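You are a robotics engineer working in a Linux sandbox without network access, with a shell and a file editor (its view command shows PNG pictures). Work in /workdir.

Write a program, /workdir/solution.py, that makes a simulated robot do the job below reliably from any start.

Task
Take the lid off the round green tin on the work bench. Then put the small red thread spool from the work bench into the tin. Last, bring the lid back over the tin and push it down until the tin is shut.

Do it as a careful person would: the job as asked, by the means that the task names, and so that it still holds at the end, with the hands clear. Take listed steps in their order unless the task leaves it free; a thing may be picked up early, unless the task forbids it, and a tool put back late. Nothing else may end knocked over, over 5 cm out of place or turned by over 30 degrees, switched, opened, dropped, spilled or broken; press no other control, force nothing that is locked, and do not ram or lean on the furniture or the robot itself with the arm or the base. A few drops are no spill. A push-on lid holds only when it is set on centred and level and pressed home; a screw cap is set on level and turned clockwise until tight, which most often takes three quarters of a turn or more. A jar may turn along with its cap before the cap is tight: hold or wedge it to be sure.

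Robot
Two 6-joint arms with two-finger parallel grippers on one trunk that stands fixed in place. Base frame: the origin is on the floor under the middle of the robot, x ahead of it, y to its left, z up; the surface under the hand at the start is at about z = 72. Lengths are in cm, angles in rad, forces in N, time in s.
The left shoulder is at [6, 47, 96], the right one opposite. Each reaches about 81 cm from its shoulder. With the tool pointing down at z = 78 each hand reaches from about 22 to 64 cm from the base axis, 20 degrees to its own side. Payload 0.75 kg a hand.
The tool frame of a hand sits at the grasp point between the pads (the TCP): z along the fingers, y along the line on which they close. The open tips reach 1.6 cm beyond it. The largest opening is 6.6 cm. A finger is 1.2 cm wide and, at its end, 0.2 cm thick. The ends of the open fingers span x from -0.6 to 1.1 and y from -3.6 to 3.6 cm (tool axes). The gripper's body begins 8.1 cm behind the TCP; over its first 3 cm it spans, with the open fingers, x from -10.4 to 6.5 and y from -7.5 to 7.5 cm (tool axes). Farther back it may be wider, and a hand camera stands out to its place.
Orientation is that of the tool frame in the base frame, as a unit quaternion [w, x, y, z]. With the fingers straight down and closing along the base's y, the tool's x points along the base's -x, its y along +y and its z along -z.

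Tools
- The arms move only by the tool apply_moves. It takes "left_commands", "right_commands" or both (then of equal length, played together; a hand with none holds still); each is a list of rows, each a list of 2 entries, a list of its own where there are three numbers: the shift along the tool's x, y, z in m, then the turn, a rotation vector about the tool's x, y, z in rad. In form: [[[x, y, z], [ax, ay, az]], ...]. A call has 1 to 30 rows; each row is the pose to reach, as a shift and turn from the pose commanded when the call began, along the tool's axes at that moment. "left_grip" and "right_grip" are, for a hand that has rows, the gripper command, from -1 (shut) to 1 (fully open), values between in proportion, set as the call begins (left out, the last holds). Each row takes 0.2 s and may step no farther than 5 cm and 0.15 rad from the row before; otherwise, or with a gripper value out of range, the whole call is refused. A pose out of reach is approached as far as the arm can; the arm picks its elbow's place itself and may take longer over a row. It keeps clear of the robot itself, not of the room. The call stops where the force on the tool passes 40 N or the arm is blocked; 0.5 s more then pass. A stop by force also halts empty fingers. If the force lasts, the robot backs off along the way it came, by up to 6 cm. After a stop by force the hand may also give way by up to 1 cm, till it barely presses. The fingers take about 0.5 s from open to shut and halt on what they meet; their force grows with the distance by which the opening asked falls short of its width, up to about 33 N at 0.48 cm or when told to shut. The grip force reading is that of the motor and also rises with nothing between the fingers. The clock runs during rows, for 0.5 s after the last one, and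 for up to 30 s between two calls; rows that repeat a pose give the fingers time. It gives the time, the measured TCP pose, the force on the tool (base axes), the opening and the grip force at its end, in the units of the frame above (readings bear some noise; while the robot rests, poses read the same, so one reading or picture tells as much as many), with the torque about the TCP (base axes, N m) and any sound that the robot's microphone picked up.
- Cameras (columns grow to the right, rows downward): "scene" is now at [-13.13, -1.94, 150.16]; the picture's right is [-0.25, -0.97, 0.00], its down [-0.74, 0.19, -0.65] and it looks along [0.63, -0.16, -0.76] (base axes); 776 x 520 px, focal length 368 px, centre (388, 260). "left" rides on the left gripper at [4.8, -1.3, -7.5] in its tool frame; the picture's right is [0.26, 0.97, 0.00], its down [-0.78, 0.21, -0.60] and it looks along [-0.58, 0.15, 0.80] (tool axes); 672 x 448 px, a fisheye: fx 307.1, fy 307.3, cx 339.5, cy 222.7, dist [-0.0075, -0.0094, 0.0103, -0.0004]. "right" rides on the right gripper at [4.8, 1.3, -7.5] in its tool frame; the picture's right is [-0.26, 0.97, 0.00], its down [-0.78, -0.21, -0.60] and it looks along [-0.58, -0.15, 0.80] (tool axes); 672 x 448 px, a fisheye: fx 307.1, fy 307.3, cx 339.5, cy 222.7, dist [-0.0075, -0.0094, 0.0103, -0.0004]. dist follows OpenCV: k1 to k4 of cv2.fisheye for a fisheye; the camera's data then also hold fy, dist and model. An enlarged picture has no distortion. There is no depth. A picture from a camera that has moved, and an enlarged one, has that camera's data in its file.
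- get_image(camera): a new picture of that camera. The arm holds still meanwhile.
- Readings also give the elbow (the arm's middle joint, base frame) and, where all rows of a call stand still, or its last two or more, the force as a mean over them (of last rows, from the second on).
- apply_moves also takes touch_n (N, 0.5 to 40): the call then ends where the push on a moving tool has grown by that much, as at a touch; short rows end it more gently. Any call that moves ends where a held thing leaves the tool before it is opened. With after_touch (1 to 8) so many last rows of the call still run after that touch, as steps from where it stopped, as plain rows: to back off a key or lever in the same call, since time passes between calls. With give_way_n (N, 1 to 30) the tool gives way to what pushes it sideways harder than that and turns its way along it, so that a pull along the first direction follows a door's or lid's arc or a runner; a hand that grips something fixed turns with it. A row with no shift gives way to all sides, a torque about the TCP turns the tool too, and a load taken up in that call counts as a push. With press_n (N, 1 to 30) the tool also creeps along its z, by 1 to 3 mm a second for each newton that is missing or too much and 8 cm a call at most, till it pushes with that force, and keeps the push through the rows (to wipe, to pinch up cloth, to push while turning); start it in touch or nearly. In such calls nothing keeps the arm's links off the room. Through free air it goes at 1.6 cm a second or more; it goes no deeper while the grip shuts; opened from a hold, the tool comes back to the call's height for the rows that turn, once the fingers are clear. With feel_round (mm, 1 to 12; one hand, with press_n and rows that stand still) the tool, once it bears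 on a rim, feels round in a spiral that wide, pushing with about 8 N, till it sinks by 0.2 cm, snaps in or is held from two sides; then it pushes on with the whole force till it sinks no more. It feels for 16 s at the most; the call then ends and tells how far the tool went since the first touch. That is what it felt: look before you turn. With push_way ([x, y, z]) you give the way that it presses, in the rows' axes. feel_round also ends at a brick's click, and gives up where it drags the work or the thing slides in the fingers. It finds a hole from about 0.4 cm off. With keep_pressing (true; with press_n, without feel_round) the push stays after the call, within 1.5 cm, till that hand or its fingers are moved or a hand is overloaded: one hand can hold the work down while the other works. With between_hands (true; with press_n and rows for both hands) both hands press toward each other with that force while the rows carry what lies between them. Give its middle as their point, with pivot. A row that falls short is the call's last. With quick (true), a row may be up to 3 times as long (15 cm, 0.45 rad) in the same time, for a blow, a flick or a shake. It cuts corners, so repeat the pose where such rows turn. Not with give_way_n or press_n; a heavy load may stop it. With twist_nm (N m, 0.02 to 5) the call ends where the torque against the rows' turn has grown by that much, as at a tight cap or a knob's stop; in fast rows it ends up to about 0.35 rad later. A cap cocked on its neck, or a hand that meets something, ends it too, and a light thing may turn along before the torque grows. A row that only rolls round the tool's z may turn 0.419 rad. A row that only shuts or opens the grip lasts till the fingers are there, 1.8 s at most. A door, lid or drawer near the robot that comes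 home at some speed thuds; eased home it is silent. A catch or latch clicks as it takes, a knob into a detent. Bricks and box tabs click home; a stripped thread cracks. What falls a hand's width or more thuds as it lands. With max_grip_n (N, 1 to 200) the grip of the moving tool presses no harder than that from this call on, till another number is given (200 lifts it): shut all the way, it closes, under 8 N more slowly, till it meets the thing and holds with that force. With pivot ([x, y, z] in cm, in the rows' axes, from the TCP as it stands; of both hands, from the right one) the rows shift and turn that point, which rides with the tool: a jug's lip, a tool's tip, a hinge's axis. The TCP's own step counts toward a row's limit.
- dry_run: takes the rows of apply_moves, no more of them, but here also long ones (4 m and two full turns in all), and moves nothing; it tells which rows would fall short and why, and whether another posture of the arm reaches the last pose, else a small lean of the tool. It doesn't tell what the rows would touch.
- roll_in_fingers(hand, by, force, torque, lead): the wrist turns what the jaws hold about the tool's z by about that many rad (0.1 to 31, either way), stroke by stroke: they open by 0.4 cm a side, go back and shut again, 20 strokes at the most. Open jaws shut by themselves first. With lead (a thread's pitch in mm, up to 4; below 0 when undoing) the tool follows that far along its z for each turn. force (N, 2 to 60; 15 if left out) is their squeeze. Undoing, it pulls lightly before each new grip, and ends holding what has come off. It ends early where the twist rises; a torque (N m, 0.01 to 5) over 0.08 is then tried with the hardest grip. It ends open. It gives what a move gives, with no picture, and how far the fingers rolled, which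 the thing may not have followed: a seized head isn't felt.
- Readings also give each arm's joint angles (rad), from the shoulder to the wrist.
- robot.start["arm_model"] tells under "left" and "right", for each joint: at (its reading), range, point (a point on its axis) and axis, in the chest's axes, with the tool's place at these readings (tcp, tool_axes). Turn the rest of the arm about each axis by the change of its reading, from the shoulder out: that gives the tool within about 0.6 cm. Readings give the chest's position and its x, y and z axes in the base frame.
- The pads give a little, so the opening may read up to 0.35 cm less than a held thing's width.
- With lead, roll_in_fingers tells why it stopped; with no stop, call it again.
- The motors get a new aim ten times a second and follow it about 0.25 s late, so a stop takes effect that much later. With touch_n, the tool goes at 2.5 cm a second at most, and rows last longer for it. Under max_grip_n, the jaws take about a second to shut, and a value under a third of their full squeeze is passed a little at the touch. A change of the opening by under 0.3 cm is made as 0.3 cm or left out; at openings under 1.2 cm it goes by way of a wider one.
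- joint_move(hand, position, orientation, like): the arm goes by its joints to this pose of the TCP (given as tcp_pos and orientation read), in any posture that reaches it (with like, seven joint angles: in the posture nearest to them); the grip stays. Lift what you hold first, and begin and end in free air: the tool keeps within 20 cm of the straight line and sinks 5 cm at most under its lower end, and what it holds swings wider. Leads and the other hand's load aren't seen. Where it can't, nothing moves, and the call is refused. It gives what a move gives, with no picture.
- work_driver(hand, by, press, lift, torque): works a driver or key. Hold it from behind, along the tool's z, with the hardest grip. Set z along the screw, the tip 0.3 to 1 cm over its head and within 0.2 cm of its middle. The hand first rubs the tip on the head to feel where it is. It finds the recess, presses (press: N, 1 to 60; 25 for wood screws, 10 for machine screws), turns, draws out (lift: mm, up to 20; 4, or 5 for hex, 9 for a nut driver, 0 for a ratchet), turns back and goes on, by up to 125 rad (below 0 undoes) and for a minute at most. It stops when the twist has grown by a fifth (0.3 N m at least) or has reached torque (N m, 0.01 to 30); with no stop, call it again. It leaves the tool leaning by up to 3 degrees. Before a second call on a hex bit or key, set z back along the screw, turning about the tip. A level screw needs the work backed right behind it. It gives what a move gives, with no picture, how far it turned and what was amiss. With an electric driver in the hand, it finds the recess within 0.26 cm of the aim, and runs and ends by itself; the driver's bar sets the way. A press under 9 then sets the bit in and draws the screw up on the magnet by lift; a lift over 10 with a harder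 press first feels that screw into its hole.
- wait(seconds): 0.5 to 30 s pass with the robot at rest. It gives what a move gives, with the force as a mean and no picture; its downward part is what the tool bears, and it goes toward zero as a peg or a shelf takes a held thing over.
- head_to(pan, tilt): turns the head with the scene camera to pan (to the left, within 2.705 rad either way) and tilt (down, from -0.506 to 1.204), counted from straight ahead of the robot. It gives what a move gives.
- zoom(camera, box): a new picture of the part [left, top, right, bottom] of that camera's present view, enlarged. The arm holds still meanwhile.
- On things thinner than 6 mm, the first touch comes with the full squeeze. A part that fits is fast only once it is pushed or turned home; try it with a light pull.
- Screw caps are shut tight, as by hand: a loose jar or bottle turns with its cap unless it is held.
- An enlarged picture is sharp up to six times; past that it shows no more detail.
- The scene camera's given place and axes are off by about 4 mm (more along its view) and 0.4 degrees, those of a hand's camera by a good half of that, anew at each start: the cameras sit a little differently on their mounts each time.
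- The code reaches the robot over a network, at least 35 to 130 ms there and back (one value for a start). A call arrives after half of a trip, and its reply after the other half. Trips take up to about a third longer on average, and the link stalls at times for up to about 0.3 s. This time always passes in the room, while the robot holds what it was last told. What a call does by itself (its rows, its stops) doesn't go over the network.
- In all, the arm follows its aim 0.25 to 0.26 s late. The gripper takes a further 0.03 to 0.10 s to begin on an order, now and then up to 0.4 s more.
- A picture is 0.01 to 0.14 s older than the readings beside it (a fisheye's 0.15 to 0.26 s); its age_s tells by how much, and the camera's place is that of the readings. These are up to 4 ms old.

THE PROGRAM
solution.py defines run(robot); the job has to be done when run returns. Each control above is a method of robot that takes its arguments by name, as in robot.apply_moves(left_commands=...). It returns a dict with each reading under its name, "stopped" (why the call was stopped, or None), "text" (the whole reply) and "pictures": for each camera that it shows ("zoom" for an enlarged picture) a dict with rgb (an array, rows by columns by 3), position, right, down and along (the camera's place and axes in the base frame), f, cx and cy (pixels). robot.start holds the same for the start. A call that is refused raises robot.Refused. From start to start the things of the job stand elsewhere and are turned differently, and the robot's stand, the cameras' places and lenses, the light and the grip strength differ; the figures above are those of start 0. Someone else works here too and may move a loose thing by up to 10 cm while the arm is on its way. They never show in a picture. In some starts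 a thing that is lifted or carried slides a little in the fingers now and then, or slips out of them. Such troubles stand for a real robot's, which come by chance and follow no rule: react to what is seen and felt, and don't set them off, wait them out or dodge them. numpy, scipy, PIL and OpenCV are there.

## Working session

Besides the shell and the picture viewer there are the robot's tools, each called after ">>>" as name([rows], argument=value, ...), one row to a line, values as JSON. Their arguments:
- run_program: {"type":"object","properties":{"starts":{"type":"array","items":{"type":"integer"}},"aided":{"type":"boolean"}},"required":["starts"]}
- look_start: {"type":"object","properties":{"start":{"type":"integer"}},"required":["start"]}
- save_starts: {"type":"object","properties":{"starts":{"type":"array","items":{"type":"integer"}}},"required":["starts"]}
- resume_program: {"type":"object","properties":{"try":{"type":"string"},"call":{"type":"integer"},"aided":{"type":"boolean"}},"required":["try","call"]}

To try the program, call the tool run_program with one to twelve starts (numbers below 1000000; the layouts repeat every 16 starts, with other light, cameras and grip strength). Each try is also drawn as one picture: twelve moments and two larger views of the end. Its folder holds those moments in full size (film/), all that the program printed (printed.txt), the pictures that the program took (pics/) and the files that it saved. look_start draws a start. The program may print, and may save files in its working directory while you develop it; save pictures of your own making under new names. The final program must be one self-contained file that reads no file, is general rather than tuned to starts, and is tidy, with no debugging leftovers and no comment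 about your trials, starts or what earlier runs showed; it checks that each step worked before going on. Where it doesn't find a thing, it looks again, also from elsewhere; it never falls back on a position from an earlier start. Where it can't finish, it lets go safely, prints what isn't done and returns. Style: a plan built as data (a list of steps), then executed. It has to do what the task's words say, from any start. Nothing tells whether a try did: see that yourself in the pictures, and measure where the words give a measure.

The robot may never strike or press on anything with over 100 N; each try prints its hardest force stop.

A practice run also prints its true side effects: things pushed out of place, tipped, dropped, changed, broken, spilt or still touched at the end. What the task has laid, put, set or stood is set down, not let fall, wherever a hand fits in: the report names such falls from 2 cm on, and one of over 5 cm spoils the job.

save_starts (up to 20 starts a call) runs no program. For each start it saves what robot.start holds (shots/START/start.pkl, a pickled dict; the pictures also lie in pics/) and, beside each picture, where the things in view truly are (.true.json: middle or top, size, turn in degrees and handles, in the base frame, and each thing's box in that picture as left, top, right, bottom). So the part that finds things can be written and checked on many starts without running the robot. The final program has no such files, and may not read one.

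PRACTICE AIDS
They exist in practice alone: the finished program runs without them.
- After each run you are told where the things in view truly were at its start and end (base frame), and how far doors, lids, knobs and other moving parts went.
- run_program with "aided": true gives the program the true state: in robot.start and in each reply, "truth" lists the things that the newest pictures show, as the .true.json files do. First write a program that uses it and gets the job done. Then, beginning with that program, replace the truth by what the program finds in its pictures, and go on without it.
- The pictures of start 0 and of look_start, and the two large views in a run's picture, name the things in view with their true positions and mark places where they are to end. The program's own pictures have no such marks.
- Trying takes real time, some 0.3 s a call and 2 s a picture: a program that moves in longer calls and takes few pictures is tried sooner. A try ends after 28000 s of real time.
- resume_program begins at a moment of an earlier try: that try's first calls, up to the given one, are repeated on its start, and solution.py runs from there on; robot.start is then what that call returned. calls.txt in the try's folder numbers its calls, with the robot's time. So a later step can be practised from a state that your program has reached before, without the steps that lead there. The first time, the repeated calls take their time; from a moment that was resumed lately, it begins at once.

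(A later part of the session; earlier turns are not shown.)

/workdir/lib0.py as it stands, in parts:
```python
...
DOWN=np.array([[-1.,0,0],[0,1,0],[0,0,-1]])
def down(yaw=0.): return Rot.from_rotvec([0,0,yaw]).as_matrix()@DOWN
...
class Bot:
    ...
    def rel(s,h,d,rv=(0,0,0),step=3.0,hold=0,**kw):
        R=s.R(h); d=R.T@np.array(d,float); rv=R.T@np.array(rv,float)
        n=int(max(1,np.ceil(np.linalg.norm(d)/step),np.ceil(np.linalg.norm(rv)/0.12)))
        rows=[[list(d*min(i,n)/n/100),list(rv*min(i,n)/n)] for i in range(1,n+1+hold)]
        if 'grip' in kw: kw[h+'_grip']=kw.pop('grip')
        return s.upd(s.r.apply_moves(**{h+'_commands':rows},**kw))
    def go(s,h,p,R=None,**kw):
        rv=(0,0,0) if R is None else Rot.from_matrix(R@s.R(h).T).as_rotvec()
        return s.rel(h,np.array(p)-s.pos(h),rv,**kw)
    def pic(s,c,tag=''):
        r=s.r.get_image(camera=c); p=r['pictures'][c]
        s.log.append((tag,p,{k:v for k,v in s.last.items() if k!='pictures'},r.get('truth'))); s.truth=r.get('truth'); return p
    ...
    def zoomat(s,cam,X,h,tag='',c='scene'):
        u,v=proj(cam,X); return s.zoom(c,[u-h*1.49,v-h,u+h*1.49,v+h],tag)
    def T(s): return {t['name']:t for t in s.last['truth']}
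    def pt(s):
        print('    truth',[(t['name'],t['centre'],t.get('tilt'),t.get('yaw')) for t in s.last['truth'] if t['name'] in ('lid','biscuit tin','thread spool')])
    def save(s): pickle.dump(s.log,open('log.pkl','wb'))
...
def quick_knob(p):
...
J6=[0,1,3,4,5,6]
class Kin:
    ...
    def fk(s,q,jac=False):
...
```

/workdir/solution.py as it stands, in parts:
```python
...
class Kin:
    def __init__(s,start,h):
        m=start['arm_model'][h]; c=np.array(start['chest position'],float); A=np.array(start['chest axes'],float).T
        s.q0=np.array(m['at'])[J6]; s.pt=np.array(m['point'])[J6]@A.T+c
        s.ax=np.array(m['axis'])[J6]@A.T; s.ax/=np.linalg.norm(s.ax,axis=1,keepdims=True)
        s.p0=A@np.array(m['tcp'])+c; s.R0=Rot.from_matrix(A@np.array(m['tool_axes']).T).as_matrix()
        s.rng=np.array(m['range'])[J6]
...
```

```bash
cd /workdir; python3 -c "import matplotlib; print(matplotlib.__version__)"; cat > an1.py <<'E'
from lib0 import *
for run in ('006_start2','006_start7'):
  st,out=pickle.load(open(f'runs/{run}/j.pkl','rb'))
  for h in ('right','left'):
    K=Kin(st,h); E=[];TAU=[];FE=[];Q=[]
    for tag,qc,r in out:
        q=np.array(r[h+'_joint angles'])[J6]; p,R,J=K.fk(q,True); J[:3]/=100
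        tau=-J.T@np.r_[r[h+'_contact_force'],r[h+'_torque']]
        E.append(qc[h]-q); TAU.append(tau); FE.append(p-r[h+'_tcp_pos']);Q.append(q)
    E=np.array(E);TAU=np.array(TAU);Q=np.array(Q)
    print(run,h,'fk err',np.abs(FE).max(0), 'q',Q[1])
    print(' E max',1000*E.max(0),'min',1000*E.min(0))
    for j in range(6):
        c=np.polyfit(E[2:,j],TAU[2:,j],1); print('  j',j,'k,b',c,'res',np.std(TAU[2:,j]-np.polyval(c,E[2:,j])).round(3),'tau range',TAU[2:,j].min().round(2),TAU[2:,j].max().round(2))
    if h=='right' and run=='006_start2':
        for j in range(6):
            sl=slice(1+20*j,22+20*j)
            print(j,'err',(1000*E[sl,j]).round().astype(int)); print('  q',(1000*(Q[sl,j]-Q[1,j])).round().astype(int)); print('  others range',(1000*np.ptp(Q[sl],axis=0)).round())
E
python3 an1.py
```

```text
006_start2 right fk err [0.09 0.08 0.12] q [0.84 0.45 1.39 0.   1.29 0.84]
 E max [ 6.46 12.44 11.43  3.7  10.45  9.63] min [ -7.54 -28.56 -10.57 -10.3  -10.55 -10.37]
  j 0 k,b [87.8  -0.18] res 0.288 tau range -0.72 0.93
  j 1 k,b [67.47  0.22] res 1.051 tau range -3.4 2.58
  j 2 k,b [83.9  -0.56] res 2.235 tau range -5.39 5.08
  j 3 k,b [20.24  0.08] res 0.141 tau range -0.37 0.34
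  j 4 k,b [109.81  -0.47] res 1.258 tau range -3.14 3.61
  j 5 k,b [ 2.03 -0.01] res 0.032 tau range -0.09 0.06
0 err [-8  2  3  6  5  3 -4 -3 -4 -5 -3 -2 -1 -2 -1 -4  4  5  4  5  4]
  q [  0  -2   5  10  19  29  28  19  12   5  -5 -14 -23 -30 -39 -44 -44 -37 -28 -21 -12]
  others range [73.  4. 12.  2.  9. 16.]
1 err [  3  11  10  12   7  12  -1  -9 -17 -25 -21 -26 -27 -28 -29 -26 -18 -10  -2   7  10]
  q [ 4  4 13 19 32 35 40 40 40 40 28 25 18 11  4 -7 -7 -7 -7 -8 -3]
  others range [ 1. 48.  5.  5.  9.  5.]
2 err [ -5   3   2   7   4   7   1  -2  -8 -11  -8  -4  -4  -3  -6  -3   1   2   3  11   5]
  q [ 10  10  19  22  33  38  36  31  29  24  13   1  -7 -16 -21 -32 -28 -21 -14 -14   0]
  others range [ 2.  9. 70.  4. 11.  4.]
3 err [ -4   0   1  -3   0   4  -5 -10  -7  -5  -9  -7  -5  -9 -10  -8  -5   0   2  -4   3]
  q [  2   6  13  25  30  34  35  32  21  11   7  -3 -13 -17 -24 -34 -29 -26 -20  -6  -5]
  others range [ 0.  2.  1. 69.  3.  7.]
4 err [ -1   4   0  -1   0   3  -5  -4 -11 -10  -9  -7  -8  -7  -8  -9  -1   7  10   7  -1]
  q [ -3   0  12  21  28  33  33  24  23  14   5  -5 -12 -21 -28 -35 -35 -35 -30 -19  -3]
  others range [ 0.  1.  4.  9. 68.  7.]
5 err [ 3  4  5  6  9 10  2 -1 -2 -2  1  3  2  0 -1 -1  7  8  9  5  4]
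  q [-13  -6   1   8  13  20  20  15   8   0 -11 -21 -28 -34 -41 -49 -49 -42 -35 -23 -14]
  others range [ 0.  0.  2.  0.  1. 69.]
006_start2 left fk err [0.1  0.06 0.1 ] q [0.73 0.26 1.72 0.   1.18 0.73]
 E max [ 5.77 19.79 16.21  3.61 12.23 13.84] min [ -6.23 -27.21 -12.79 -13.39  -7.77 -10.16]
  j 0 k,b [53.04  0.06] res 0.284 tau range -0.62 0.72
  j 1 k,b [43.2  0.2] res 0.884 tau range -2.02 2.2
  j 2 k,b [266.96   0.69] res 2.359 tau range -5.26 5.46
  j 3 k,b [16.29  0.11] res 0.136 tau range -0.33 0.38
  j 4 k,b [95.87  0.08] res 1.601 tau range -2.95 3.36
  j 5 k,b [2.96 0.  ] res 0.04 tau range -0.11 0.11
006_start7 right fk err [0.07 0.08 0.08] q [0.83 0.45 1.4  0.   1.3  0.83]
 E max [ 5.83 13.59 13.69  6.62  8.98 13.  ] min [ -4.17 -32.41 -11.31  -6.38  -9.02  -7.  ]
  j 0 k,b [53.63 -0.09] res 0.287 tau range -0.81 0.78
  j 1 k,b [48.04  0.06] res 1.183 tau range -2.83 2.93
  j 2 k,b [380.1   -1.52] res 1.949 tau range -5.87 3.7
  j 3 k,b [13.39 -0.  ] res 0.122 tau range -0.37 0.28
  j 4 k,b [203.6   -0.73] res 1.461 tau range -3.75 2.93
  j 5 k,b [ 3.91 -0.01] res 0.03 tau range -0.07 0.09
006_start7 left fk err [0.07 0.06 0.07] q [0.74 0.23 1.73 0.   1.18 0.73]
 E max [ 6.75 14.48 12.51  5.58 12.25 14.51] min [ -8.25 -26.52  -5.49 -12.42 -12.75  -7.49]
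  j 0 k,b [66.39 -0.04] res 0.273 tau range -0.69 0.66
  j 1 k,b [72.96  0.04] res 0.887 tau range -2.28 2.38
  j 2 k,b [400.84  -1.71] res 1.795 tau range -4.79 4.44
  j 3 k,b [20.28  0.06] res 0.139 tau range -0.32 0.37
  j 4 k,b [135.46  -0.39] res 1.008 tau range -2.61 2.52
  j 5 k,b [ 2.29 -0.  ] res 0.03 tau range -0.08 0.09Traceback (most recent call last):
  File "<string>", line 1, in <module>
    import matplotlib; print(matplotlib.__version__)
    ^^^^^^^^^^^^^^^^^
ModuleNotFoundError: No module named 'matplotlib'
```

```bash
cd /workdir; mkdir -p src; cat > src/a_head.py <<'E'
"""Open the green tin, put the red thread spool into it and push the lid home again.

Lengths are in cm and angles in rad. A "pose" of a round thing is its origin and its axis.
"""
from collections import namedtuple

import cv2
import numpy as np
from scipy.optimize import least_squares
from scipy.spatial.transform import Rotation

UP = np.array([0.0, 0.0, 1.0])
BENCH_Z = 72.0
MAX_OPENING = 6.6


class Setback(Exception):
    """A step did not work out; the plan may take it up again."""


# ---------------------------------------------------------------- geometry

def unit(v):
    v = np.asarray(v, float)
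    return v / np.maximum(np.linalg.norm(v, axis=-1, keepdims=True), 1e-12)


def norm(v):
    return float(np.linalg.norm(v))


def turn(rotvec):
    return Rotation.from_rotvec(rotvec).as_matrix()


def rotvec_of(matrix):
    return Rotation.from_matrix(matrix).as_rotvec()


def angle_between(a, b):
    return float(np.arctan2(norm(np.cross(a, b)), np.dot(a, b)))


def swing(a, b):
    """The shortest turn that takes direction a to direction b."""
    return turn(unit(np.cross(a, b)) * angle_between(a, b))


def at_height(point, z):
    return np.array([point[0], point[1], z])


def tool_axes(heading, lean=0.0):
    """Fingers down, the camera behind them as seen along heading, the tips leaning ahead."""
    return turn(UP * heading) @ turn([0.0, -lean, 0.0]) @ np.diag([-1.0, 1.0, -1.0])

E
cat > src/d_arm.py <<'E'

# ---------------------------------------------------------------- arms

class Chain:
    """Kinematics of one arm, from the model that the robot gives at the start."""

    JOINTS = [0, 1, 3, 4, 5, 6]

    def __init__(self, start, side):
        model = start["arm_model"][side]
        chest, axes = np.array(start["chest position"]), np.array(start["chest axes"])
        self.q0 = np.array(model["at"])[self.JOINTS]
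        self.limits = np.array(model["range"])[self.JOINTS]
        self.points = np.array(model["point"])[self.JOINTS] @ axes + chest
        self.axes = unit(np.array(model["axis"])[self.JOINTS] @ axes)
        self.tcp0 = np.array(model["tcp"]) @ axes + chest
        self.tool0 = turn(rotvec_of((np.array(model["tool_axes"]) @ axes).T))
        self.shoulder = self.points[1]

    def forward(self, q):
        """Tool position, tool axes and Jacobian at the joint angles q."""
        rot, shift, points, axes = np.eye(3), np.zeros(3), [], []
        for axis, point, step in zip(self.axes, self.points, turn(self.axes * (q - self.q0)[:, None])):
            points.append(rot @ point + shift)
            axes.append(rot @ axis)
            shift, rot = shift + rot @ (point - step @ point), rot @ step
        tcp, axes = rot @ self.tcp0 + shift, np.array(axes)
        return tcp, rot @ self.tool0, np.vstack([np.cross(axes, tcp - np.array(points)).T, axes.T])

    def inverse(self, pos, rot, q):
        """Joint angles near q for a tool pose, and by how much they miss it."""
        weight = np.array([1.0, 1.0, 1.0, 20.0, 20.0, 20.0])
        low, high = self.limits[:, 0] + 0.04, self.limits[:, 1] - 0.04
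        low[2] = 0.3
        for _ in range(40):
            tcp, tool, jac = self.forward(q)
            miss = weight * np.r_[pos - tcp, rotvec_of(rot @ tool.T)]
            if norm(miss) < 2e-3:
                break
            jac = jac * weight[:, None]
            step = np.linalg.solve(jac.T @ jac + 0.3 * np.eye(6), jac.T @ miss)
            q = np.clip(q + step * min(1.0, 0.3 / np.abs(step).max()), low, high)
        return q, norm(miss)


class Arm:
    """Straight moves of one hand, with each joint led by as much as its friction holds it back."""

    FRICTION = np.array([0.004, 0.019, 0.006, 0.005, 0.007, 0.005])

    def __init__(self, rig, side):
        self.rig, self.side = rig, side
        self.chain = Chain(rig.state, side)
        self.lead = np.zeros(6)

    def read(self, name):
        return self.rig.state[f"{self.side}_{name}"]

    @property
    def pos(self):
        return np.array(self.read("tcp_pos"), float)

    @property
    def rot(self):
        w, x, y, z = self.read("orientation")
        return Rotation.from_quat([x, y, z, w]).as_matrix()

    @property
    def joints(self):
        return np.array(self.read("joint angles"), float)[Chain.JOINTS]

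    @property
    def opening(self):
        return float(self.read("opening"))

    @property
    def force(self):
        return np.array(self.read("contact_force"), float)

    def bearing(self, point):
        """Direction and level distance from the shoulder to a point."""
        way = (np.asarray(point) - self.chain.shoulder)[:2]
        return float(np.arctan2(way[1], way[0])), norm(way)

    def move(self, pos, rot=None, speed=10.0, touching=False, **options):
        """Go straight to a pose, easing in and out; speed is the mean, in cm/s."""
        q = start = self.joints
        tcp, tool, _ = self.chain.forward(q)
        shift = np.asarray(pos, float) - self.pos
        spin = np.zeros(3) if rot is None else rotvec_of(rot @ self.rot.T)
        count = int(np.clip(np.ceil(max(norm(shift) / speed, norm(spin) / 0.35) / 0.2), 2, 29))
        aims, lead, anchor = [], self.lead.copy(), q.copy()
        for share in 0.5 - 0.5 * np.cos(np.pi * np.arange(1, count + 1) / count):
            q, miss = self.chain.inverse(tcp + share * shift, turn(share * spin) @ tool, q)
            if miss > 1.5:
                raise Setback(f"the {self.side} hand cannot reach that far")
            moving = np.abs(q - anchor) > 0.0015
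            lead = np.where(moving, np.sign(q - anchor) * self.FRICTION, lead)
            anchor = np.where(moving, q, anchor)
            aims.append(q + lead)
        return self.send(start, aims, touching, options)

    def send(self, start, aims, touching, options):
        """Play joint aims as rows, and keep track of how far the aim leads each joint."""
        tcp, tool, _ = self.chain.forward(start + self.lead)
        rows = []
        for aim in aims:
            pos, rot, _ = self.chain.forward(aim)
            rows.append([(tool.T @ (pos - tcp) / 100).tolist(), rotvec_of(tool.T @ rot).tolist()])
        reply = self.rig.call("apply_moves", **{f"{self.side}_commands": rows}, **options)
        self.lead = aims[-1] - self.joints
        if not touching or reply["stopped"]:
            self.lead = np.clip(self.lead, -1.25 * self.FRICTION, 1.25 * self.FRICTION)
        return reply

    def settle(self, pos, rot=None, within=0.15, speed=6.0):
        """Move, and correct until the hand rests at the pose."""
        rot = self.rot if rot is None else rot
        for _ in range(4):
            self.move(pos, rot, speed)
            if norm(self.pos - pos) < within:
                break

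    def grip(self, opening, **options):
        """Set the opening with the arm at rest."""
        rows = [[[0.0] * 3, [0.0] * 3]] * 4
        command = 2 * float(np.clip(opening / MAX_OPENING, 0, 1)) - 1
        self.rig.call("apply_moves", **{f"{self.side}_commands": rows, f"{self.side}_grip": command}, **options)


class Rig:
    """The robot, with its latest readings and the sounds heard so far."""

    def __init__(self, robot):
        self.robot = robot
        self.state = dict(robot.start)
        self.sounds = []
        self.left, self.right = Arm(self, "left"), Arm(self, "right")

    def call(self, name, **arguments):
        try:
            reply = getattr(self.robot, name)(**arguments)
        except self.robot.Refused as refusal:
            raise Setback(f"{name} was refused: {refusal}") from refusal
        self.state.update(reply)
        self.sounds += [line for line in reply["text"].splitlines() if line.startswith("heard")]
        return reply
E
cat > src/x_dbg.py <<'E'

import pickle
np.set_printoptions(precision=2,suppress=True,linewidth=200)
def TR(rig): return {t['name']:t for t in rig.state.get('truth',[])}
def show(arm,tag=''):
    L=arm.rig.state; h=arm.side
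    T=TR(arm.rig)
    print(tag,h[0],'t',L['t'],'p',arm.pos,'F',L[h+'_contact_force'],'lead',(arm.lead*1000).round().astype(int),'o',L[h+'_opening'],L['stopped'] or '', *[l for l in L['text'].split('\n') if not l.startswith(('t:','left_','right_','chest','head p','right joints','left joints','taken'))],
      *[f"{n[:3]}{T[n]['centre']}/{T[n].get('tilt')}" for n in ('lid','biscuit tin') if n in T])
E
cat > exp.py <<'E'
def run(robot):
    st=pickle.loads(START); s=dict(robot.start); s.setdefault('arm_model',st)
    robot.start.update(s)
    rig=Rig(robot); rig.call('wait',seconds=0.5); a=rig.right
    R=tool_axes(0)
    for off in ((0.2,0),(0,0.3),(-0.4,0),(0,-0.5),(0.7,0)):
        for i in range(5):
            T=TR(rig); e=np.array(T['biscuit tin']['centre'])+[*off,6.6]-T['lid']['centre']
            if norm(e)<0.11: break
            a.move(a.pos+e,R,speed=3); show(a,'   al')
        p=a.pos
        for z in (0.8,1.6,2.2,2.8):
            a.move(p-[0,0,z],R,speed=1.5,touching=True); show(a,f'{off} {z}')
        a.move(p+[0,0,.5],R,speed=2); show(a,'up')
E
python3 - <<'E'
import pickle
st=pickle.load(open('/workdir/shots/2/start.pkl','rb'))
open('/workdir/src/st2.py','w').write('START='+repr(pickle.dumps(st['arm_model']))+'\n')
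E
cat src/a_head.py src/d_arm.py src/x_dbg.py src/st2.py exp.py > solution.py
```

```text
(no output)
```

>>> resume_program(try="004_start2", call=25, aided=true)

```text
start 2: the program ran to its end; ended at 87 s after 49 calls; force stops 0; side effects: tin/cap is still touched; picture: runs/007_start2/film.png
truly, at the start (base frame, cm): biscuit tin middle [39.5, -7.6, 76.2], turned -94.0 degrees; thread spool middle [27.9, 10.6, 74.1], turned -32.0 degrees; lid middle [39.5, -7.6, 80.8], turned -94.0 degrees; long wound shuttle middle [55.5, 14.4, 72.7], turned -92.0 degrees; weaving comb middle [63.4, 11.1, 72.5], turned -101.0 degrees
truly, at the end (base frame, cm): biscuit tin middle [39.1, -8.2, 76.2], turned -93.0 degrees; thread spool middle [27.9, 10.6, 74.1], turned -32.0 degrees; lid middle [39.4, -8.4, 83.1], turned -93.0 degrees; kitchen scale tare button middle [52.3, -32.0, 73.9], slid to -0.0 (shut 0.0, open 0.2); long wound shuttle middle [55.5, 14.4, 72.7], turned -92.0 degrees; kitchen scale middle [61.3, -27.1, 72.9], turned -94.0 degrees; weaving comb middle [63.4, 11.1, 72.5], turned -101.0 degrees; pick-up stick middle [71.2, 14.8, 72.2], turned -96.0 degrees; threading hook middle [64.3, 33.7, 72.4], turned -82.0 degrees
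truly, parts that move: kitchen scale tare button slides from 0 (shut) to 2 (open) mm: -0 at the start, -0 to -0 on the way, -0 at the end
 lid[38.7, -8.5, 83.2]/6 bis[38.8, -8.2, 76.2]/0
   al r t 65.9 p [39.48 -9.05 85.53] F [-2.0, -0.3, 2.7] lead [-3 24  3 -6 -3 -4] o 1.97  lid[38.9, -8.6, 83.2]/6 bis[38.8, -8.2, 76.2]/0
   al r t 66.9 p [39.57 -9.12 85.48] F [1.9, 2.5, 5.7] lead [-2 24  8 -2 -4  2] o 1.97  lid[38.9, -8.7, 83.1]/5 bis[38.8, -8.2, 76.2]/0
   al r t 67.9 p [39.47 -9.2  85.39] F [-12.6, -14.2, 0.4] lead [-1 21 -4 -2  0 -4] o 1.97  lid[38.8, -8.8, 83.0]/5 bis[38.8, -8.2, 76.2]/0
   al r t 69.0 p [39.57 -9.1  85.27] F [-11.6, -13.8, 2.3] lead [ 1 17  2 -2 -9  2] o 1.98  lid[38.9, -8.7, 82.9]/4 bis[38.8, -8.2, 76.2]/0
(0, -0.5) 0.8 r t 70.2 p [39.8  -8.85 84.71] F [1.8, 1.8, 6.6] lead [ 1 18 17 -2 -5  5] o 1.98  lid[39.1, -8.3, 82.4]/1 bis[38.8, -8.2, 76.2]/0
(0, -0.5) 1.6 r t 71.6 p [39.67 -8.9  83.79] F [3.3, 4.0, 4.5] lead [-1 24  4 -3  6 -2] o 1.99  lid[38.9, -8.3, 81.5]/5 bis[38.8, -8.2, 76.2]/0
(0, -0.5) 2.2 r t 72.9 p [39.45 -8.99 83.25] F [-3.6, -1.9, 3.7] lead [-6 25 -1 -5 12 -2] o 1.99  lid[38.8, -8.4, 80.9]/0 bis[38.8, -8.4, 76.2]/0
(0, -0.5) 2.8 r t 74.1 p [39.75 -8.7  83.1 ] F [-15.0, -15.7, 8.3] lead [ -5  23  10  -8 -12  10] o 1.99  heard: snap lid[39.1, -8.2, 80.8]/0 bis[39.1, -8.2, 76.2]/0
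up r t 76.1 p [39.8  -9.28 85.52] F [-0.8, -0.7, -9.6] lead [ -1 -24  -1  -2   2   6] o 1.99  heard: pop lid[39.1, -8.8, 83.2]/1 bis[39.1, -8.3, 76.2]/0
   al r t 77.1 p [40.43 -8.79 85.28] F [-14.6, -13.8, -1.1] lead [-5 22 -8 -1  7 -1] o 1.99  lid[39.8, -8.3, 83.0]/1 bis[39.1, -8.3, 76.2]/0
   al r t 78.2 p [40.69 -8.49 85.2 ] F [-6.2, -6.6, 1.1] lead [-4 16  3  4 -2  0] o 1.99  lid[40.1, -7.9, 82.9]/0 bis[39.1, -8.3, 76.2]/0
   al r t 79.2 p [40.54 -8.77 85.1 ] F [13.3, 15.8, -5.3] lead [ -4 -24   8  -6   3  -3] o 1.99  lid[39.9, -8.3, 82.8]/1 bis[39.1, -8.3, 76.2]/0
(0.7, 0) 0.8 r t 80.4 p [40.62 -8.97 84.22] F [2.6, 3.0, 5.4] lead [ 0 26 -7 -3  4 -1] o 1.99  lid[39.9, -8.4, 81.9]/4 bis[39.1, -8.3, 76.2]/0
(0.7, 0) 1.6 r t 81.7 p [40.6  -8.83 84.01] F [-12.6, -17.6, 7.6] lead [ 6 29 -9  4 -9  0] o 1.99  lid[39.8, -8.3, 81.7]/6 bis[39.1, -8.3, 76.2]/0
(0.7, 0) 2.2 r t 83.1 p [40.83 -8.59 83.93] F [-7.2, -9.6, 11.5] lead [ 6 38 -8  3 -5  1] o 2.0  lid[40.0, -8.0, 81.7]/6 bis[39.2, -8.1, 76.2]/0
(0.7, 0) 2.8 r t 85.0 p [40.87 -8.6  83.86] F [3.0, 2.3, 20.1] lead [ 6 51  4  3 -7  6] o 2.0  lid[40.0, -8.0, 81.7]/6 bis[39.2, -8.1, 76.2]/0
up r t 86.6 p [40.25 -8.88 85.26] F [-0.5, -0.1, -10.0] lead [  3 -19  -8  -2   9   0] o 2.0  lid[39.4, -8.4, 83.1]/8 bis[39.1, -8.2, 76.2]/0
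```

```bash
cd /workdir; head -33 runs/007_start2/printed.txt | cut -c1-190
```

```text
   al r t 27.3 p [40.14 -8.46 86.57] F [2.5, 2.2, 4.5] lead [-1 24  6  0 -1 -6] o 1.99  lid[39.6, -7.9, 84.1]/2 bis[38.9, -8.2, 76.2]/0
   al r t 28.5 p [39.66 -8.73 85.64] F [2.3, 0.3, 2.9] lead [ 0 24  7  4  5 -6] o 1.99  lid[39.0, -8.1, 83.2]/1 bis[38.9, -8.2, 76.2]/0
   al r t 29.6 p [39.88 -8.88 85.44] F [-12.8, -13.3, -1.0] lead [-4 20 -1  0 -1 -6] o 1.99  lid[39.3, -8.3, 83.0]/1 bis[38.9, -8.2, 76.2]/0
   al r t 30.6 p [39.86 -8.64 85.4 ] F [3.8, 2.8, 4.6] lead [ 5 21  8  5 -4 -6] o 1.99  lid[39.2, -8.1, 83.0]/1 bis[38.9, -8.2, 76.2]/0
   al r t 31.6 p [39.6  -8.69 85.33] F [-0.1, -0.8, 1.9] lead [ 1 23  5  5  2 -4] o 1.99  lid[39.0, -8.1, 82.9]/0 bis[38.9, -8.2, 76.2]/0
(0.2, 0) 0.8 r t 32.8 p [39.76 -8.8  84.85] F [3.1, 1.7, 3.3] lead [ 2 24  4  2 -5 -1] o 1.99  lid[39.1, -8.3, 82.4]/1 bis[38.9, -8.2, 76.2]/0
(0.2, 0) 1.6 r t 34.3 p [39.61 -8.71 83.86] F [3.0, 1.6, 4.6] lead [ 1 25  4  9 -4 -9] o 1.99  lid[39.0, -8.1, 81.4]/0 bis[38.9, -8.2, 76.2]/0
(0.2, 0) 2.2 r t 35.5 p [39.61 -8.6  83.36] F [0.4, 0.5, 5.7] lead [ 0 24  3  3 -6 -4] o 1.99  lid[39.0, -8.0, 80.9]/0 bis[38.9, -8.1, 76.2]/0
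(0.2, 0) 2.8 r t 36.7 p [39.57 -8.63 83.22] F [6.3, 6.8, 12.5] lead [-1 36 -1  4 -6 -6] o 1.99  heard: snap lid[38.9, -8.1, 80.8]/0 bis[38.9, -8.1, 76.2]/0
up r t 38.7 p [39.45 -8.81 85.89] F [-1.4, -0.8, -9.3] lead [ -4 -11  -8   4   9  -5] o 1.99  heard: pop lid[38.8, -8.3, 83.5]/1 bis[38.9, -8.2, 76.2]/0
   al r t 39.8 p [39.7  -8.14 85.65] F [-12.6, -15.2, -0.2] lead [ 2 22  4 -2 -7 -1] o 1.99  lid[39.1, -7.6, 83.2]/0 bis[38.9, -8.2, 76.2]/0
   al r t 40.8 p [39.74 -8.16 85.53] F [-4.3, -3.5, 1.1] lead [-5 20  8  6 -7 -6] o 1.99  lid[39.1, -7.6, 83.1]/0 bis[38.9, -8.2, 76.2]/0
   al r t 41.8 p [39.48 -8.53 85.23] F [0.1, 1.8, 2.1] lead [-2 20  4  2  4 -1] o 1.99  lid[38.8, -8.0, 82.8]/1 bis[38.9, -8.2, 76.2]/0
   al r t 42.8 p [39.7  -8.39 85.34] F [-3.5, -3.9, 1.8] lead [-1 21 -1 -3 -7 -3] o 1.99  lid[39.0, -7.8, 82.9]/0 bis[38.9, -8.2, 76.2]/0
   al r t 43.9 p [39.79 -8.42 85.32] F [2.2, 2.3, 1.8] lead [-1 20  8  6 -5 -6] o 1.99  lid[39.1, -7.9, 82.9]/0 bis[38.9, -8.2, 76.2]/0
(0, 0.3) 0.8 r t 45.1 p [39.83 -8.38 84.67] F [1.9, 4.5, 3.7] lead [-3 24  1  3  3 -3] o 1.99  lid[39.2, -7.8, 82.2]/0 bis[38.9, -8.2, 76.2]/0
(0, 0.3) 1.6 r t 46.5 p [39.94 -8.36 84.  ] F [0.9, 2.3, 4.2] lead [-2 24  6 -6 -6  2] o 1.98  lid[39.2, -7.9, 81.6]/5 bis[38.9, -8.2, 76.2]/0
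(0, 0.3) 2.2 r t 47.8 p [39.99 -8.38 83.96] F [0.8, 0.0, 13.9] lead [-1 36  4 -2 -6 -9] o 1.98  lid[39.2, -7.9, 81.6]/5 bis[38.9, -8.2, 76.2]/0
(0, 0.3) 2.8 r t 49.5 p [39.99 -8.37 83.96] F [-1.3, -3.7, 18.0] lead [  6  46   8  -1 -19 -10] o 1.98  lid[39.2, -7.9, 81.6]/5 bis[38.9, -8.2, 76.2]/0
up r t 51.1 p [39.48 -8.59 85.69] F [0.4, -0.7, -9.4] lead [  3 -13  -8  -1   9  -3] o 1.98  lid[38.7, -8.1, 83.3]/6 bis[38.8, -8.2, 76.2]/0
   al r t 52.2 p [39.29 -8.47 85.56] F [15.2, 17.0, -4.5] lead [  1 -17   8   0  -9   1] o 1.98  lid[38.5, -8.0, 83.2]/5 bis[38.8, -8.2, 76.2]/0
   al r t 53.2 p [39.15 -8.51 85.24] F [3.6, 5.0, 3.5] lead [-5 24  0  2  3 -6] o 1.98  lid[38.4, -8.0, 82.9]/4 bis[38.8, -8.2, 76.2]/0
   al r t 54.2 p [39.13 -8.88 85.34] F [-13.0, -14.3, -1.2] lead [-4 22 -4 -4 -3 -3] o 1.98  lid[38.4, -8.4, 82.9]/4 bis[38.8, -8.2, 76.2]/0
   al r t 55.3 p [39.01 -8.49 85.4 ] F [-11.0, -14.1, 1.0] lead [ 1 22 -2  6 -7  0] o 1.98  lid[38.3, -8.0, 83.0]/4 bis[38.8, -8.2, 76.2]/0
   al r t 56.3 p [39.19 -8.47 85.41] F [1.3, 2.8, 4.0] lead [-3 22  8 -1 -1 -6] o 1.98  lid[38.5, -8.0, 83.0]/3 bis[38.8, -8.2, 76.2]/0
(-0.4, 0) 0.8 r t 57.5 p [39.32 -8.42 84.75] F [-11.4, -13.9, 1.0] lead [ 4 20 -4 -1 -6 -4] o 1.98  lid[38.7, -8.0, 82.4]/4 bis[38.8, -8.2, 76.2]/0
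(-0.4, 0) 1.6 r t 58.9 p [39.27 -8.28 84.19] F [3.4, 2.9, 4.0] lead [  4  25  12   5 -10  -2] o 1.97  lid[38.7, -7.8, 81.8]/4 bis[38.8, -8.2, 76.2]/0
(-0.4, 0) 2.2 r t 60.4 p [39.27 -8.14 83.98] F [-1.4, 2.5, 10.6] lead [-6 32 10 -1 -6 -4] o 1.97  lid[38.7, -7.7, 81.6]/5 bis[38.8, -8.2, 76.2]/0
(-0.4, 0) 2.8 r t 62.0 p [39.29 -8.12 83.97] F [-12.1, -10.4, 12.8] lead [ -6  40  15 -11 -21  11] o 1.97  lid[38.7, -7.7, 81.6]/5 bis[38.8, -8.2, 76.2]/0
up r t 63.6 p [39.39 -8.61 86.31] F [4.7, 5.3, -8.4] lead [ -3 -12  -3  -3   5   1] o 1.97  lid[38.8, -8.2, 83.9]/6 bis[38.8, -8.2, 76.2]/0
   al r t 64.8 p [39.32 -8.89 85.55] F [4.1, 3.7, 4.2] lead [-5 24  4  2 -4 -6] o 1.97  lid[38.7, -8.5, 83.2]/6 bis[38.8, -8.2, 76.2]/0
   al r t 65.9 p [39.48 -9.05 85.53] F [-2.0, -0.3, 2.7] lead [-3 24  3 -6 -3 -4] o 1.97  lid[38.9, -8.6, 83.2]/6 bis[38.8, -8.2, 76.2]/0
   al r t 66.9 p [39.57 -9.12 85.48] F [1.9, 2.5, 5.7] lead [-2 24  8 -2 -4  2] o 1.97  lid[38.9, -8.7, 83.1]/5 bis[38.8, -8.2, 76.2]/0
```

```bash
cd /workdir; cat > an2.py <<'E'
from lib0 import *
run='006_start2';h='right'
st,out=pickle.load(open(f'runs/{run}/j.pkl','rb'))
K=Kin(st,h); q1=None
for tag,qc,r in out[:42]+out[100:]:
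    q=np.array(r[h+'_joint angles'])[J6]; p,R,J=K.fk(q,True); J[:3]/=100
    if tag=='go': q1=q
    tau=-J.T@np.r_[r[h+'_contact_force'],r[h+'_torque']]
    pc,Rc=K.fk(qc[h])
    print(tag,r['t'],'E',(1000*(qc[h]-q)).round().astype(int),'q',(1000*(q-(q1 if q1 is not None else q))).round().astype(int),'tau',tau, 'dp',pc-r[h+'_tcp_pos'])
E
python3 an2.py
```

```text
zero 1.0 E [ 1  0  1 -2  0  1] q [0 0 0 0 0 0] tau [-0.02 -0.12 -0.57  0.09 -0.22 -0.05] dp [ 0.06 -0.03 -0.02]
go 3.6 E [ -8   7   5  -2  -4 -10] q [0 0 0 0 0 0] tau [-0.02  2.49  2.29 -0.19  0.37 -0.06] dp [ 0.24 -0.37 -0.53]
j0 4.6 E [ 2  5  4 -2 -1 -1] q [-2  2  1  0 -3 -9] tau [-0.09  1.92  1.89  0.03  0.47 -0.04] dp [-0.09 -0.08 -0.38]
j0 5.6 E [ 3  5  4 -4 -1 -1] q [ 5  2  1  2 -3 -9] tau [0.21 1.04 0.94 0.03 0.27 0.02] dp [-0.08 -0.05 -0.37]
j0 6.4 E [ 6  5  4 -2 -2 -1] q [10  2  1  0 -2 -9] tau [ 0.26  0.78 -0.31  0.21 -0.37 -0.03] dp [-0.2   0.06 -0.37]
j0 7.2 E [ 5  5  4 -4 -4  4] q [ 19   2   1   2   0 -14] tau [ 0.1  -0.16 -3.06  0.18 -2.04  0.02] dp [-0.13  0.1  -0.34]
j0 8.1 E [ 3  5 -5 -4  3  1] q [ 29   2  10   2  -7 -11] tau [0.36 1.55 2.82 0.06 1.2  0.01] dp [-0.04  0.05 -0.12]
j0 8.9 E [-4  5 -5 -4  3  4] q [ 28   2  10   2  -7 -14] tau [-0.45  0.86  1.5  -0.31  0.54 -0.06] dp [ 0.22 -0.15 -0.11]
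j0 9.7 E [-3  5 -5 -4  3  4] q [ 19   2  10   2  -7 -14] tau [-0.51  0.82  0.76 -0.3   0.01 -0.01] dp [ 0.22 -0.13 -0.14]
j0 10.6 E [-4  5 -5 -4  3  4] q [ 12   2  10   2  -7 -14] tau [-0.4  -0.78 -3.07 -0.26 -1.87 -0.06] dp [ 0.25 -0.16 -0.13]
j0 11.4 E [-5  3 -3 -4  3  4] q [  5   4   8   2  -7 -14] tau [-0.2  -0.36 -1.43 -0.2  -0.89 -0.07] dp [ 0.24 -0.19 -0.13]
j0 12.2 E [-3  3 -3 -4  3  4] q [ -5   4   8   2  -7 -14] tau [-0.46 -0.41 -2.39 -0.29 -1.4  -0.05] dp [ 0.13 -0.06 -0.11]
j0 13.0 E [-2  3 -3 -4  3  4] q [-14   4   8   2  -7 -14] tau [-0.21 -0.86 -3.18 -0.18 -1.97 -0.06] dp [ 0.17 -0.12 -0.14]
j0 13.8 E [-1  3 -3 -4  1  6] q [-23   4   8   2  -5 -16] tau [-0.3  -1.86 -5.14 -0.16 -2.87 -0.01] dp [ 0.14 -0.09 -0.15]
j0 14.7 E [-2  3 -3 -4  1  6] q [-30   4   8   2  -5 -16] tau [-0.32 -0.92 -2.95 -0.2  -1.73 -0.06] dp [ 0.14 -0.1  -0.12]
j0 15.5 E [-1  3 -3 -4  1  6] q [-39   4   8   2  -5 -16] tau [-0.17 -1.   -3.47 -0.12 -2.03 -0.05] dp [ 0.12 -0.09 -0.15]
j0 16.3 E [-4  3 -3 -4  1  6] q [-44   4   8   2  -5 -16] tau [-0.34  1.27  0.74 -0.14 -0.2   0.01] dp [ 0.18 -0.15 -0.13]
j0 17.2 E [ 4  3 -3 -4  1  3] q [-44   4   8   2  -5 -13] tau [ 0.34  1.08  0.94  0.16 -0.03  0.04] dp [-0.07  0.1  -0.13]
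j0 18.0 E [ 5  3 -3 -4  3  3] q [-37   4   8   2  -7 -13] tau [0.11 1.45 2.26 0.04 0.79 0.01] dp [-0.06  0.1  -0.14]
j0 18.8 E [ 4  3 -3 -4  3  3] q [-28   4   8   2  -7 -13] tau [ 0.4   0.53  0.08  0.16 -0.19  0.02] dp [-0.08  0.11 -0.11]
j0 19.7 E [ 5  3 -7 -4  5  3] q [-21   4  12   2  -9 -13] tau [0.45 1.89 3.13 0.16 1.26 0.01] dp [-0.06  0.15 -0.04]
j0 20.5 E [ 4  3 -7 -4  5  1] q [-12   4  12   2  -9 -11] tau [ 0.93  0.86  1.27  0.34  0.5  -0.  ] dp [-0.01  0.15 -0.02]
j1 21.4 E [ 3 11 -7 -1  3  1] q [-11   4  12  -1  -7 -11] tau [ 0.48  0.05 -2.6   0.23 -1.8  -0.02] dp [-0.04  0.16 -0.4 ]
j1 22.2 E [ 3 10 -7 -4 -1  1] q [-11  13  12   2  -3 -11] tau [-0.15 -1.16 -4.69  0.1  -2.86  0.03] dp [ 0.05  0.17 -0.35]
j1 23.1 E [ 3 12 -7 -4 -1  1] q [-11  19  12   2  -3 -11] tau [ 0.09 -0.21 -2.89  0.18 -2.09  0.02] dp [ 0.06  0.13 -0.39]
j1 24.0 E [ 3  7 -5 -4 -2  4] q [-11  32  10   2  -2 -14] tau [ 0.57 -1.77 -5.36  0.17 -3.05  0.01] dp [ 0.04  0.12 -0.27]
j1 25.0 E [ 3 12 -3 -2  1  3] q [-11  35   8   0  -5 -13] tau [ 0.12  1.3  -0.58  0.04 -1.08  0.01] dp [-0.04  0.03 -0.49]
j1 25.8 E [ 3 -1 -3 -4 -2  1] q [-11  40   8   2  -2 -11] tau [ 0.46 -0.58 -1.8   0.16 -0.96  0.02] dp [0.04 0.09 0.06]
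j1 26.6 E [ 3 -9 -2 -4 -4  1] q [-11  40   7   2   0 -11] tau [-0.02 -1.93 -3.3   0.18 -1.39  0.04] dp [0.09 0.13 0.43]
j1 27.5 E [  3 -17  -3  -4  -4   1] q [-11  40   8   2   0 -11] tau [ 0.54 -0.54  1.32  0.08  1.24 -0.04] dp [0.11 0.17 0.82]
j1 28.3 E [  3 -25  -3  -4  -2   1] q [-11  40   8   2  -2 -11] tau [-0.15 -1.    2.46  0.05  2.33  0.03] dp [0.14 0.2  1.21]
j1 29.1 E [  3 -21  -3  -4  -1  -1] q [-11  28   8   2  -3  -9] tau [0.79 0.2  5.08 0.18 3.61 0.01] dp [0.1  0.16 1.06]
j1 30.1 E [  3 -26  -3  -4  -4  -1] q [-11  25   8   2   0  -9] tau [ 0.5  -0.74  3.06  0.07  2.58 -0.05] dp [0.16 0.25 1.28]
j1 31.0 E [  3 -27  -7  -4  -2   3] q [-11  18  12   2  -2 -13] tau [ 0.82 -3.12 -1.33  0.25  0.72 -0.06] dp [0.19 0.25 1.46]
j1 31.8 E [  3 -28  -7  -2  -2   3] q [-11  11  12   0  -2 -13] tau [ 0.22 -3.4  -1.85 -0.04  0.43 -0.01] dp [0.18 0.26 1.5 ]
j1 32.7 E [  3 -29  -5  -2  -4   3] q [-11   4  10   0   0 -13] tau [ 0.41 -2.58  0.47  0.05  1.4  -0.01] dp [0.13 0.24 1.42]
j1 33.5 E [  3 -26  -5  -2  -2   3] q [-11  -7  10   0  -2 -13] tau [ 0.17 -0.94  2.09 -0.02  1.84  0.01] dp [0.11 0.2  1.31]
j1 34.4 E [  3 -18  -5  -2   3   3] q [-11  -7  10   0  -7 -13] tau [-0.3   0.07  3.12 -0.02  2.09  0.02] dp [0.01 0.13 0.9 ]
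j1 35.2 E [  3 -10  -5  -4   1   4] q [-11  -7  10   2  -5 -14] tau [-0.06 -0.32 -0.22  0.01  0.23  0.01] dp [0.05 0.11 0.51]
j1 36.0 E [ 3 -2 -5 -4 -1  4] q [-11  -7  10   2  -3 -14] tau [-0.26 -1.44 -3.32 -0.14 -1.66 -0.01] dp [0.07 0.11 0.14]
j1 36.9 E [ 3  7 -5 -4 -1  4] q [-11  -8  10   2  -3 -14] tau [ 0.09  0.5  -0.79 -0.01 -1.1   0.03] dp [ 0.05  0.09 -0.24]
j1 37.7 E [ 3 10 -5 -6  3  3] q [-11  -3  10   4  -7 -13] tau [-0.44  0.76 -1.45 -0.05 -1.31  0.01] dp [ 0.01  0.01 -0.44]
j4 87.3 E [ 1  1  0 -6  7  3] q [ -9   6   5   4 -19 -13] tau [-0.08  0.15 -1.62 -0.06 -1.09  0.02] dp [-0.07 -0.14 -0.14]
j4 88.1 E [ 1  0  0 -4 -1  3] q [ -9   7   5   2  -3 -13] tau [-0.52 -1.82 -5.39 -0.24 -3.05 -0.02] dp [ 0.01 -0.04 -0.11]
j5 89.0 E [ 1  0  2 -4 -2  4] q [-9  7  3  2 -2 -6] tau [ 0.22 -0.37 -2.03  0.02 -1.54  0.04] dp [ 0.02 -0.03 -0.12]
j5 89.8 E [ 1  0  2 -4 -2  5] q [-9  7  3  2 -2  1] tau [-0.01  0.5   0.18 -0.1  -0.1  -0.03] dp [ 0.02 -0.03 -0.12]
j5 90.6 E [ 1  0  0 -4 -2  6] q [-9  7  5  2 -2  8] tau [ 0.28  0.94  0.9   0.04  0.03 -0.01] dp [ 0.02 -0.03 -0.12]
j5 91.4 E [ 1  0  0 -4 -2  9] q [-9  7  5  2 -2 13] tau [-0.51  0.72  0.86 -0.25  0.07  0.02] dp [ 0.02 -0.03 -0.12]
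j5 92.3 E [ 1  0  0 -4 -2 10] q [-9  7  5  2 -2 20] tau [ 0.05  1.19  1.15 -0.05  0.11 -0.  ] dp [ 0.02 -0.03 -0.12]
j5 93.1 E [ 1  0  0 -4 -2  2] q [-9  7  5  2 -2 20] tau [ 0.19  1.05  1.42 -0.03  0.35 -0.01] dp [ 0.02 -0.03 -0.12]
j5 94.1 E [ 1  0  0 -4 -1 -1] q [-9  7  5  2 -3 15] tau [ 0.21  1.79  2.56  0.02  0.89 -0.01] dp [ 0.01 -0.03 -0.12]
j5 94.9 E [ 1  0  2 -4 -1 -2] q [-9  7  3  2 -3  8] tau [-0.21  0.66  0.32 -0.17 -0.09 -0.06] dp [ 0.01 -0.04 -0.12]
j5 95.8 E [ 1  0  0 -4 -1 -2] q [-9  7  5  2 -3  0] tau [-0.06  1.8   2.87 -0.12  1.21 -0.05] dp [ 0.01 -0.03 -0.12]
j5 96.6 E [ 1  0  2 -4 -1  1] q [ -9   7   3   2  -3 -11] tau [ 0.21  0.22 -0.88 -0.02 -0.76 -0.09] dp [ 0.01 -0.04 -0.12]
j5 97.6 E [ 1  0  2 -4 -1  3] q [ -9   7   3   2  -3 -21] tau [-0.   -0.08 -1.26 -0.07 -0.93 -0.03] dp [ 0.01 -0.04 -0.12]
j5 98.4 E [ 1  0  2 -4 -1  2] q [ -9   7   3   2  -3 -28] tau [-0.63  0.78  0.36 -0.37 -0.24 -0.08] dp [ 0.01 -0.04 -0.12]
j5 99.2 E [ 1  0  0 -4 -1  0] q [ -9   7   5   2  -3 -34] tau [ 0.18  0.92  0.8  -0.01 -0.04 -0.08] dp [ 0.01 -0.04 -0.12]
j5 100.0 E [ 1  0  2 -4 -1 -1] q [ -9   7   3   2  -3 -41] tau [-0.21  0.39 -0.31 -0.18 -0.6  -0.06] dp [ 0.01 -0.04 -0.12]
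j5 100.8 E [ 1  0  2 -4 -1 -1] q [ -9   7   3   2  -3 -49] tau [-0.23  1.13  0.1  -0.19 -0.64 -0.05] dp [ 0.01 -0.04 -0.12]
j5 101.7 E [ 1  0  0 -4 -1  7] q [ -9   7   5   2  -3 -49] tau [ 0.12  1.24  0.86  0.01 -0.14 -0.  ] dp [ 0.01 -0.04 -0.12]
j5 102.5 E [ 1  0  0 -4 -1  8] q [ -9   7   5   2  -3 -42] tau [-0.34  1.43  1.33 -0.15  0.1   0.02] dp [ 0.01 -0.04 -0.12]
j5 103.5 E [ 1  0  0 -4 -1  9] q [ -9   7   5   2  -3 -35] tau [ 0.3   0.9   1.14  0.06  0.25 -0.01] dp [ 0.01 -0.04 -0.12]
j5 104.5 E [ 1  0  0 -4 -1  5] q [ -9   7   5   2  -3 -23] tau [ 0.52  0.73 -0.3   0.15 -0.76  0.03] dp [ 0.01 -0.03 -0.12]
j5 105.3 E [ 1  0  0 -4 -1  4] q [ -9   7   5   2  -3 -14] tau [-0.51  1.1   1.02 -0.28  0.03  0.01] dp [ 0.01 -0.04 -0.12]
```

```bash
cd /workdir; cat > exp.py <<'E'
def run(robot):
    b=Bot(robot); T=b.T(); k=np.array(T['lid']['centre']); sc=b.pic('scene'); sp=np.array(T['thread spool']['centre'])
    b.go('left',[sp[0],sp[1],88],down(-0.6),step=2); b.pic('left','spool'); b.zoomat(sc,sp,14,'spool')
    b.go('left',[sp[0],sp[1],81],down(-0.6),step=1); b.pic('left','spool')
    b.go('left',[30,30,100],down(-1.57),step=2); b.show('left'); b.zoomat(sc,[30,30,107],70,'hand')
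    b.go('right',[k[0]-1,k[1]-1,90],down(),step=2); b.show('right')
    b.go('right',[k[0],k[1],86.5],down(),step=1); b.show('right')
    a,K=quick_knob(b.pic('right')); print(a,K)
    for i in range(5):
        b.go('right',K+[0,0,0.75+(1 if i==0 else 0)],step=0.5,grip=0.3); b.show('right',i)
        a,K=quick_knob(b.pic('right')); print(a,K, 'err',b.pos('right')-K-[0,0,.75])
        if np.linalg.norm(b.pos('right')-K-[0,0,.75])<0.25: break
    b.rel('right',[0,0,0],grip=-1,hold=3); b.show('right','shut'); b.pt()
    for i in range(3):
        b.rel('right',[0,0,2.0],step=0.5); b.show('right','up'); b.pt()
    b.zoomat(sc,[k[0],k[1],79],60,'hover')
    b.rel('right',[-3,-24,0],step=2); b.show('right','side'); b.pt()
    b.zoomat(sc,[k[0],k[1],77],60,'open')
    b.go('left',[k[0]-7,k[1]+10,90],Rot.from_rotvec([0,0,-0.95]).as_matrix()@Rot.from_rotvec([0,-0.4,0]).as_matrix()@DOWN,step=2); b.show('left'); b.pic('left','tin')
    b.save()
E
cat lib0.py exp.py > solution.py
```

```text
(no output)
```

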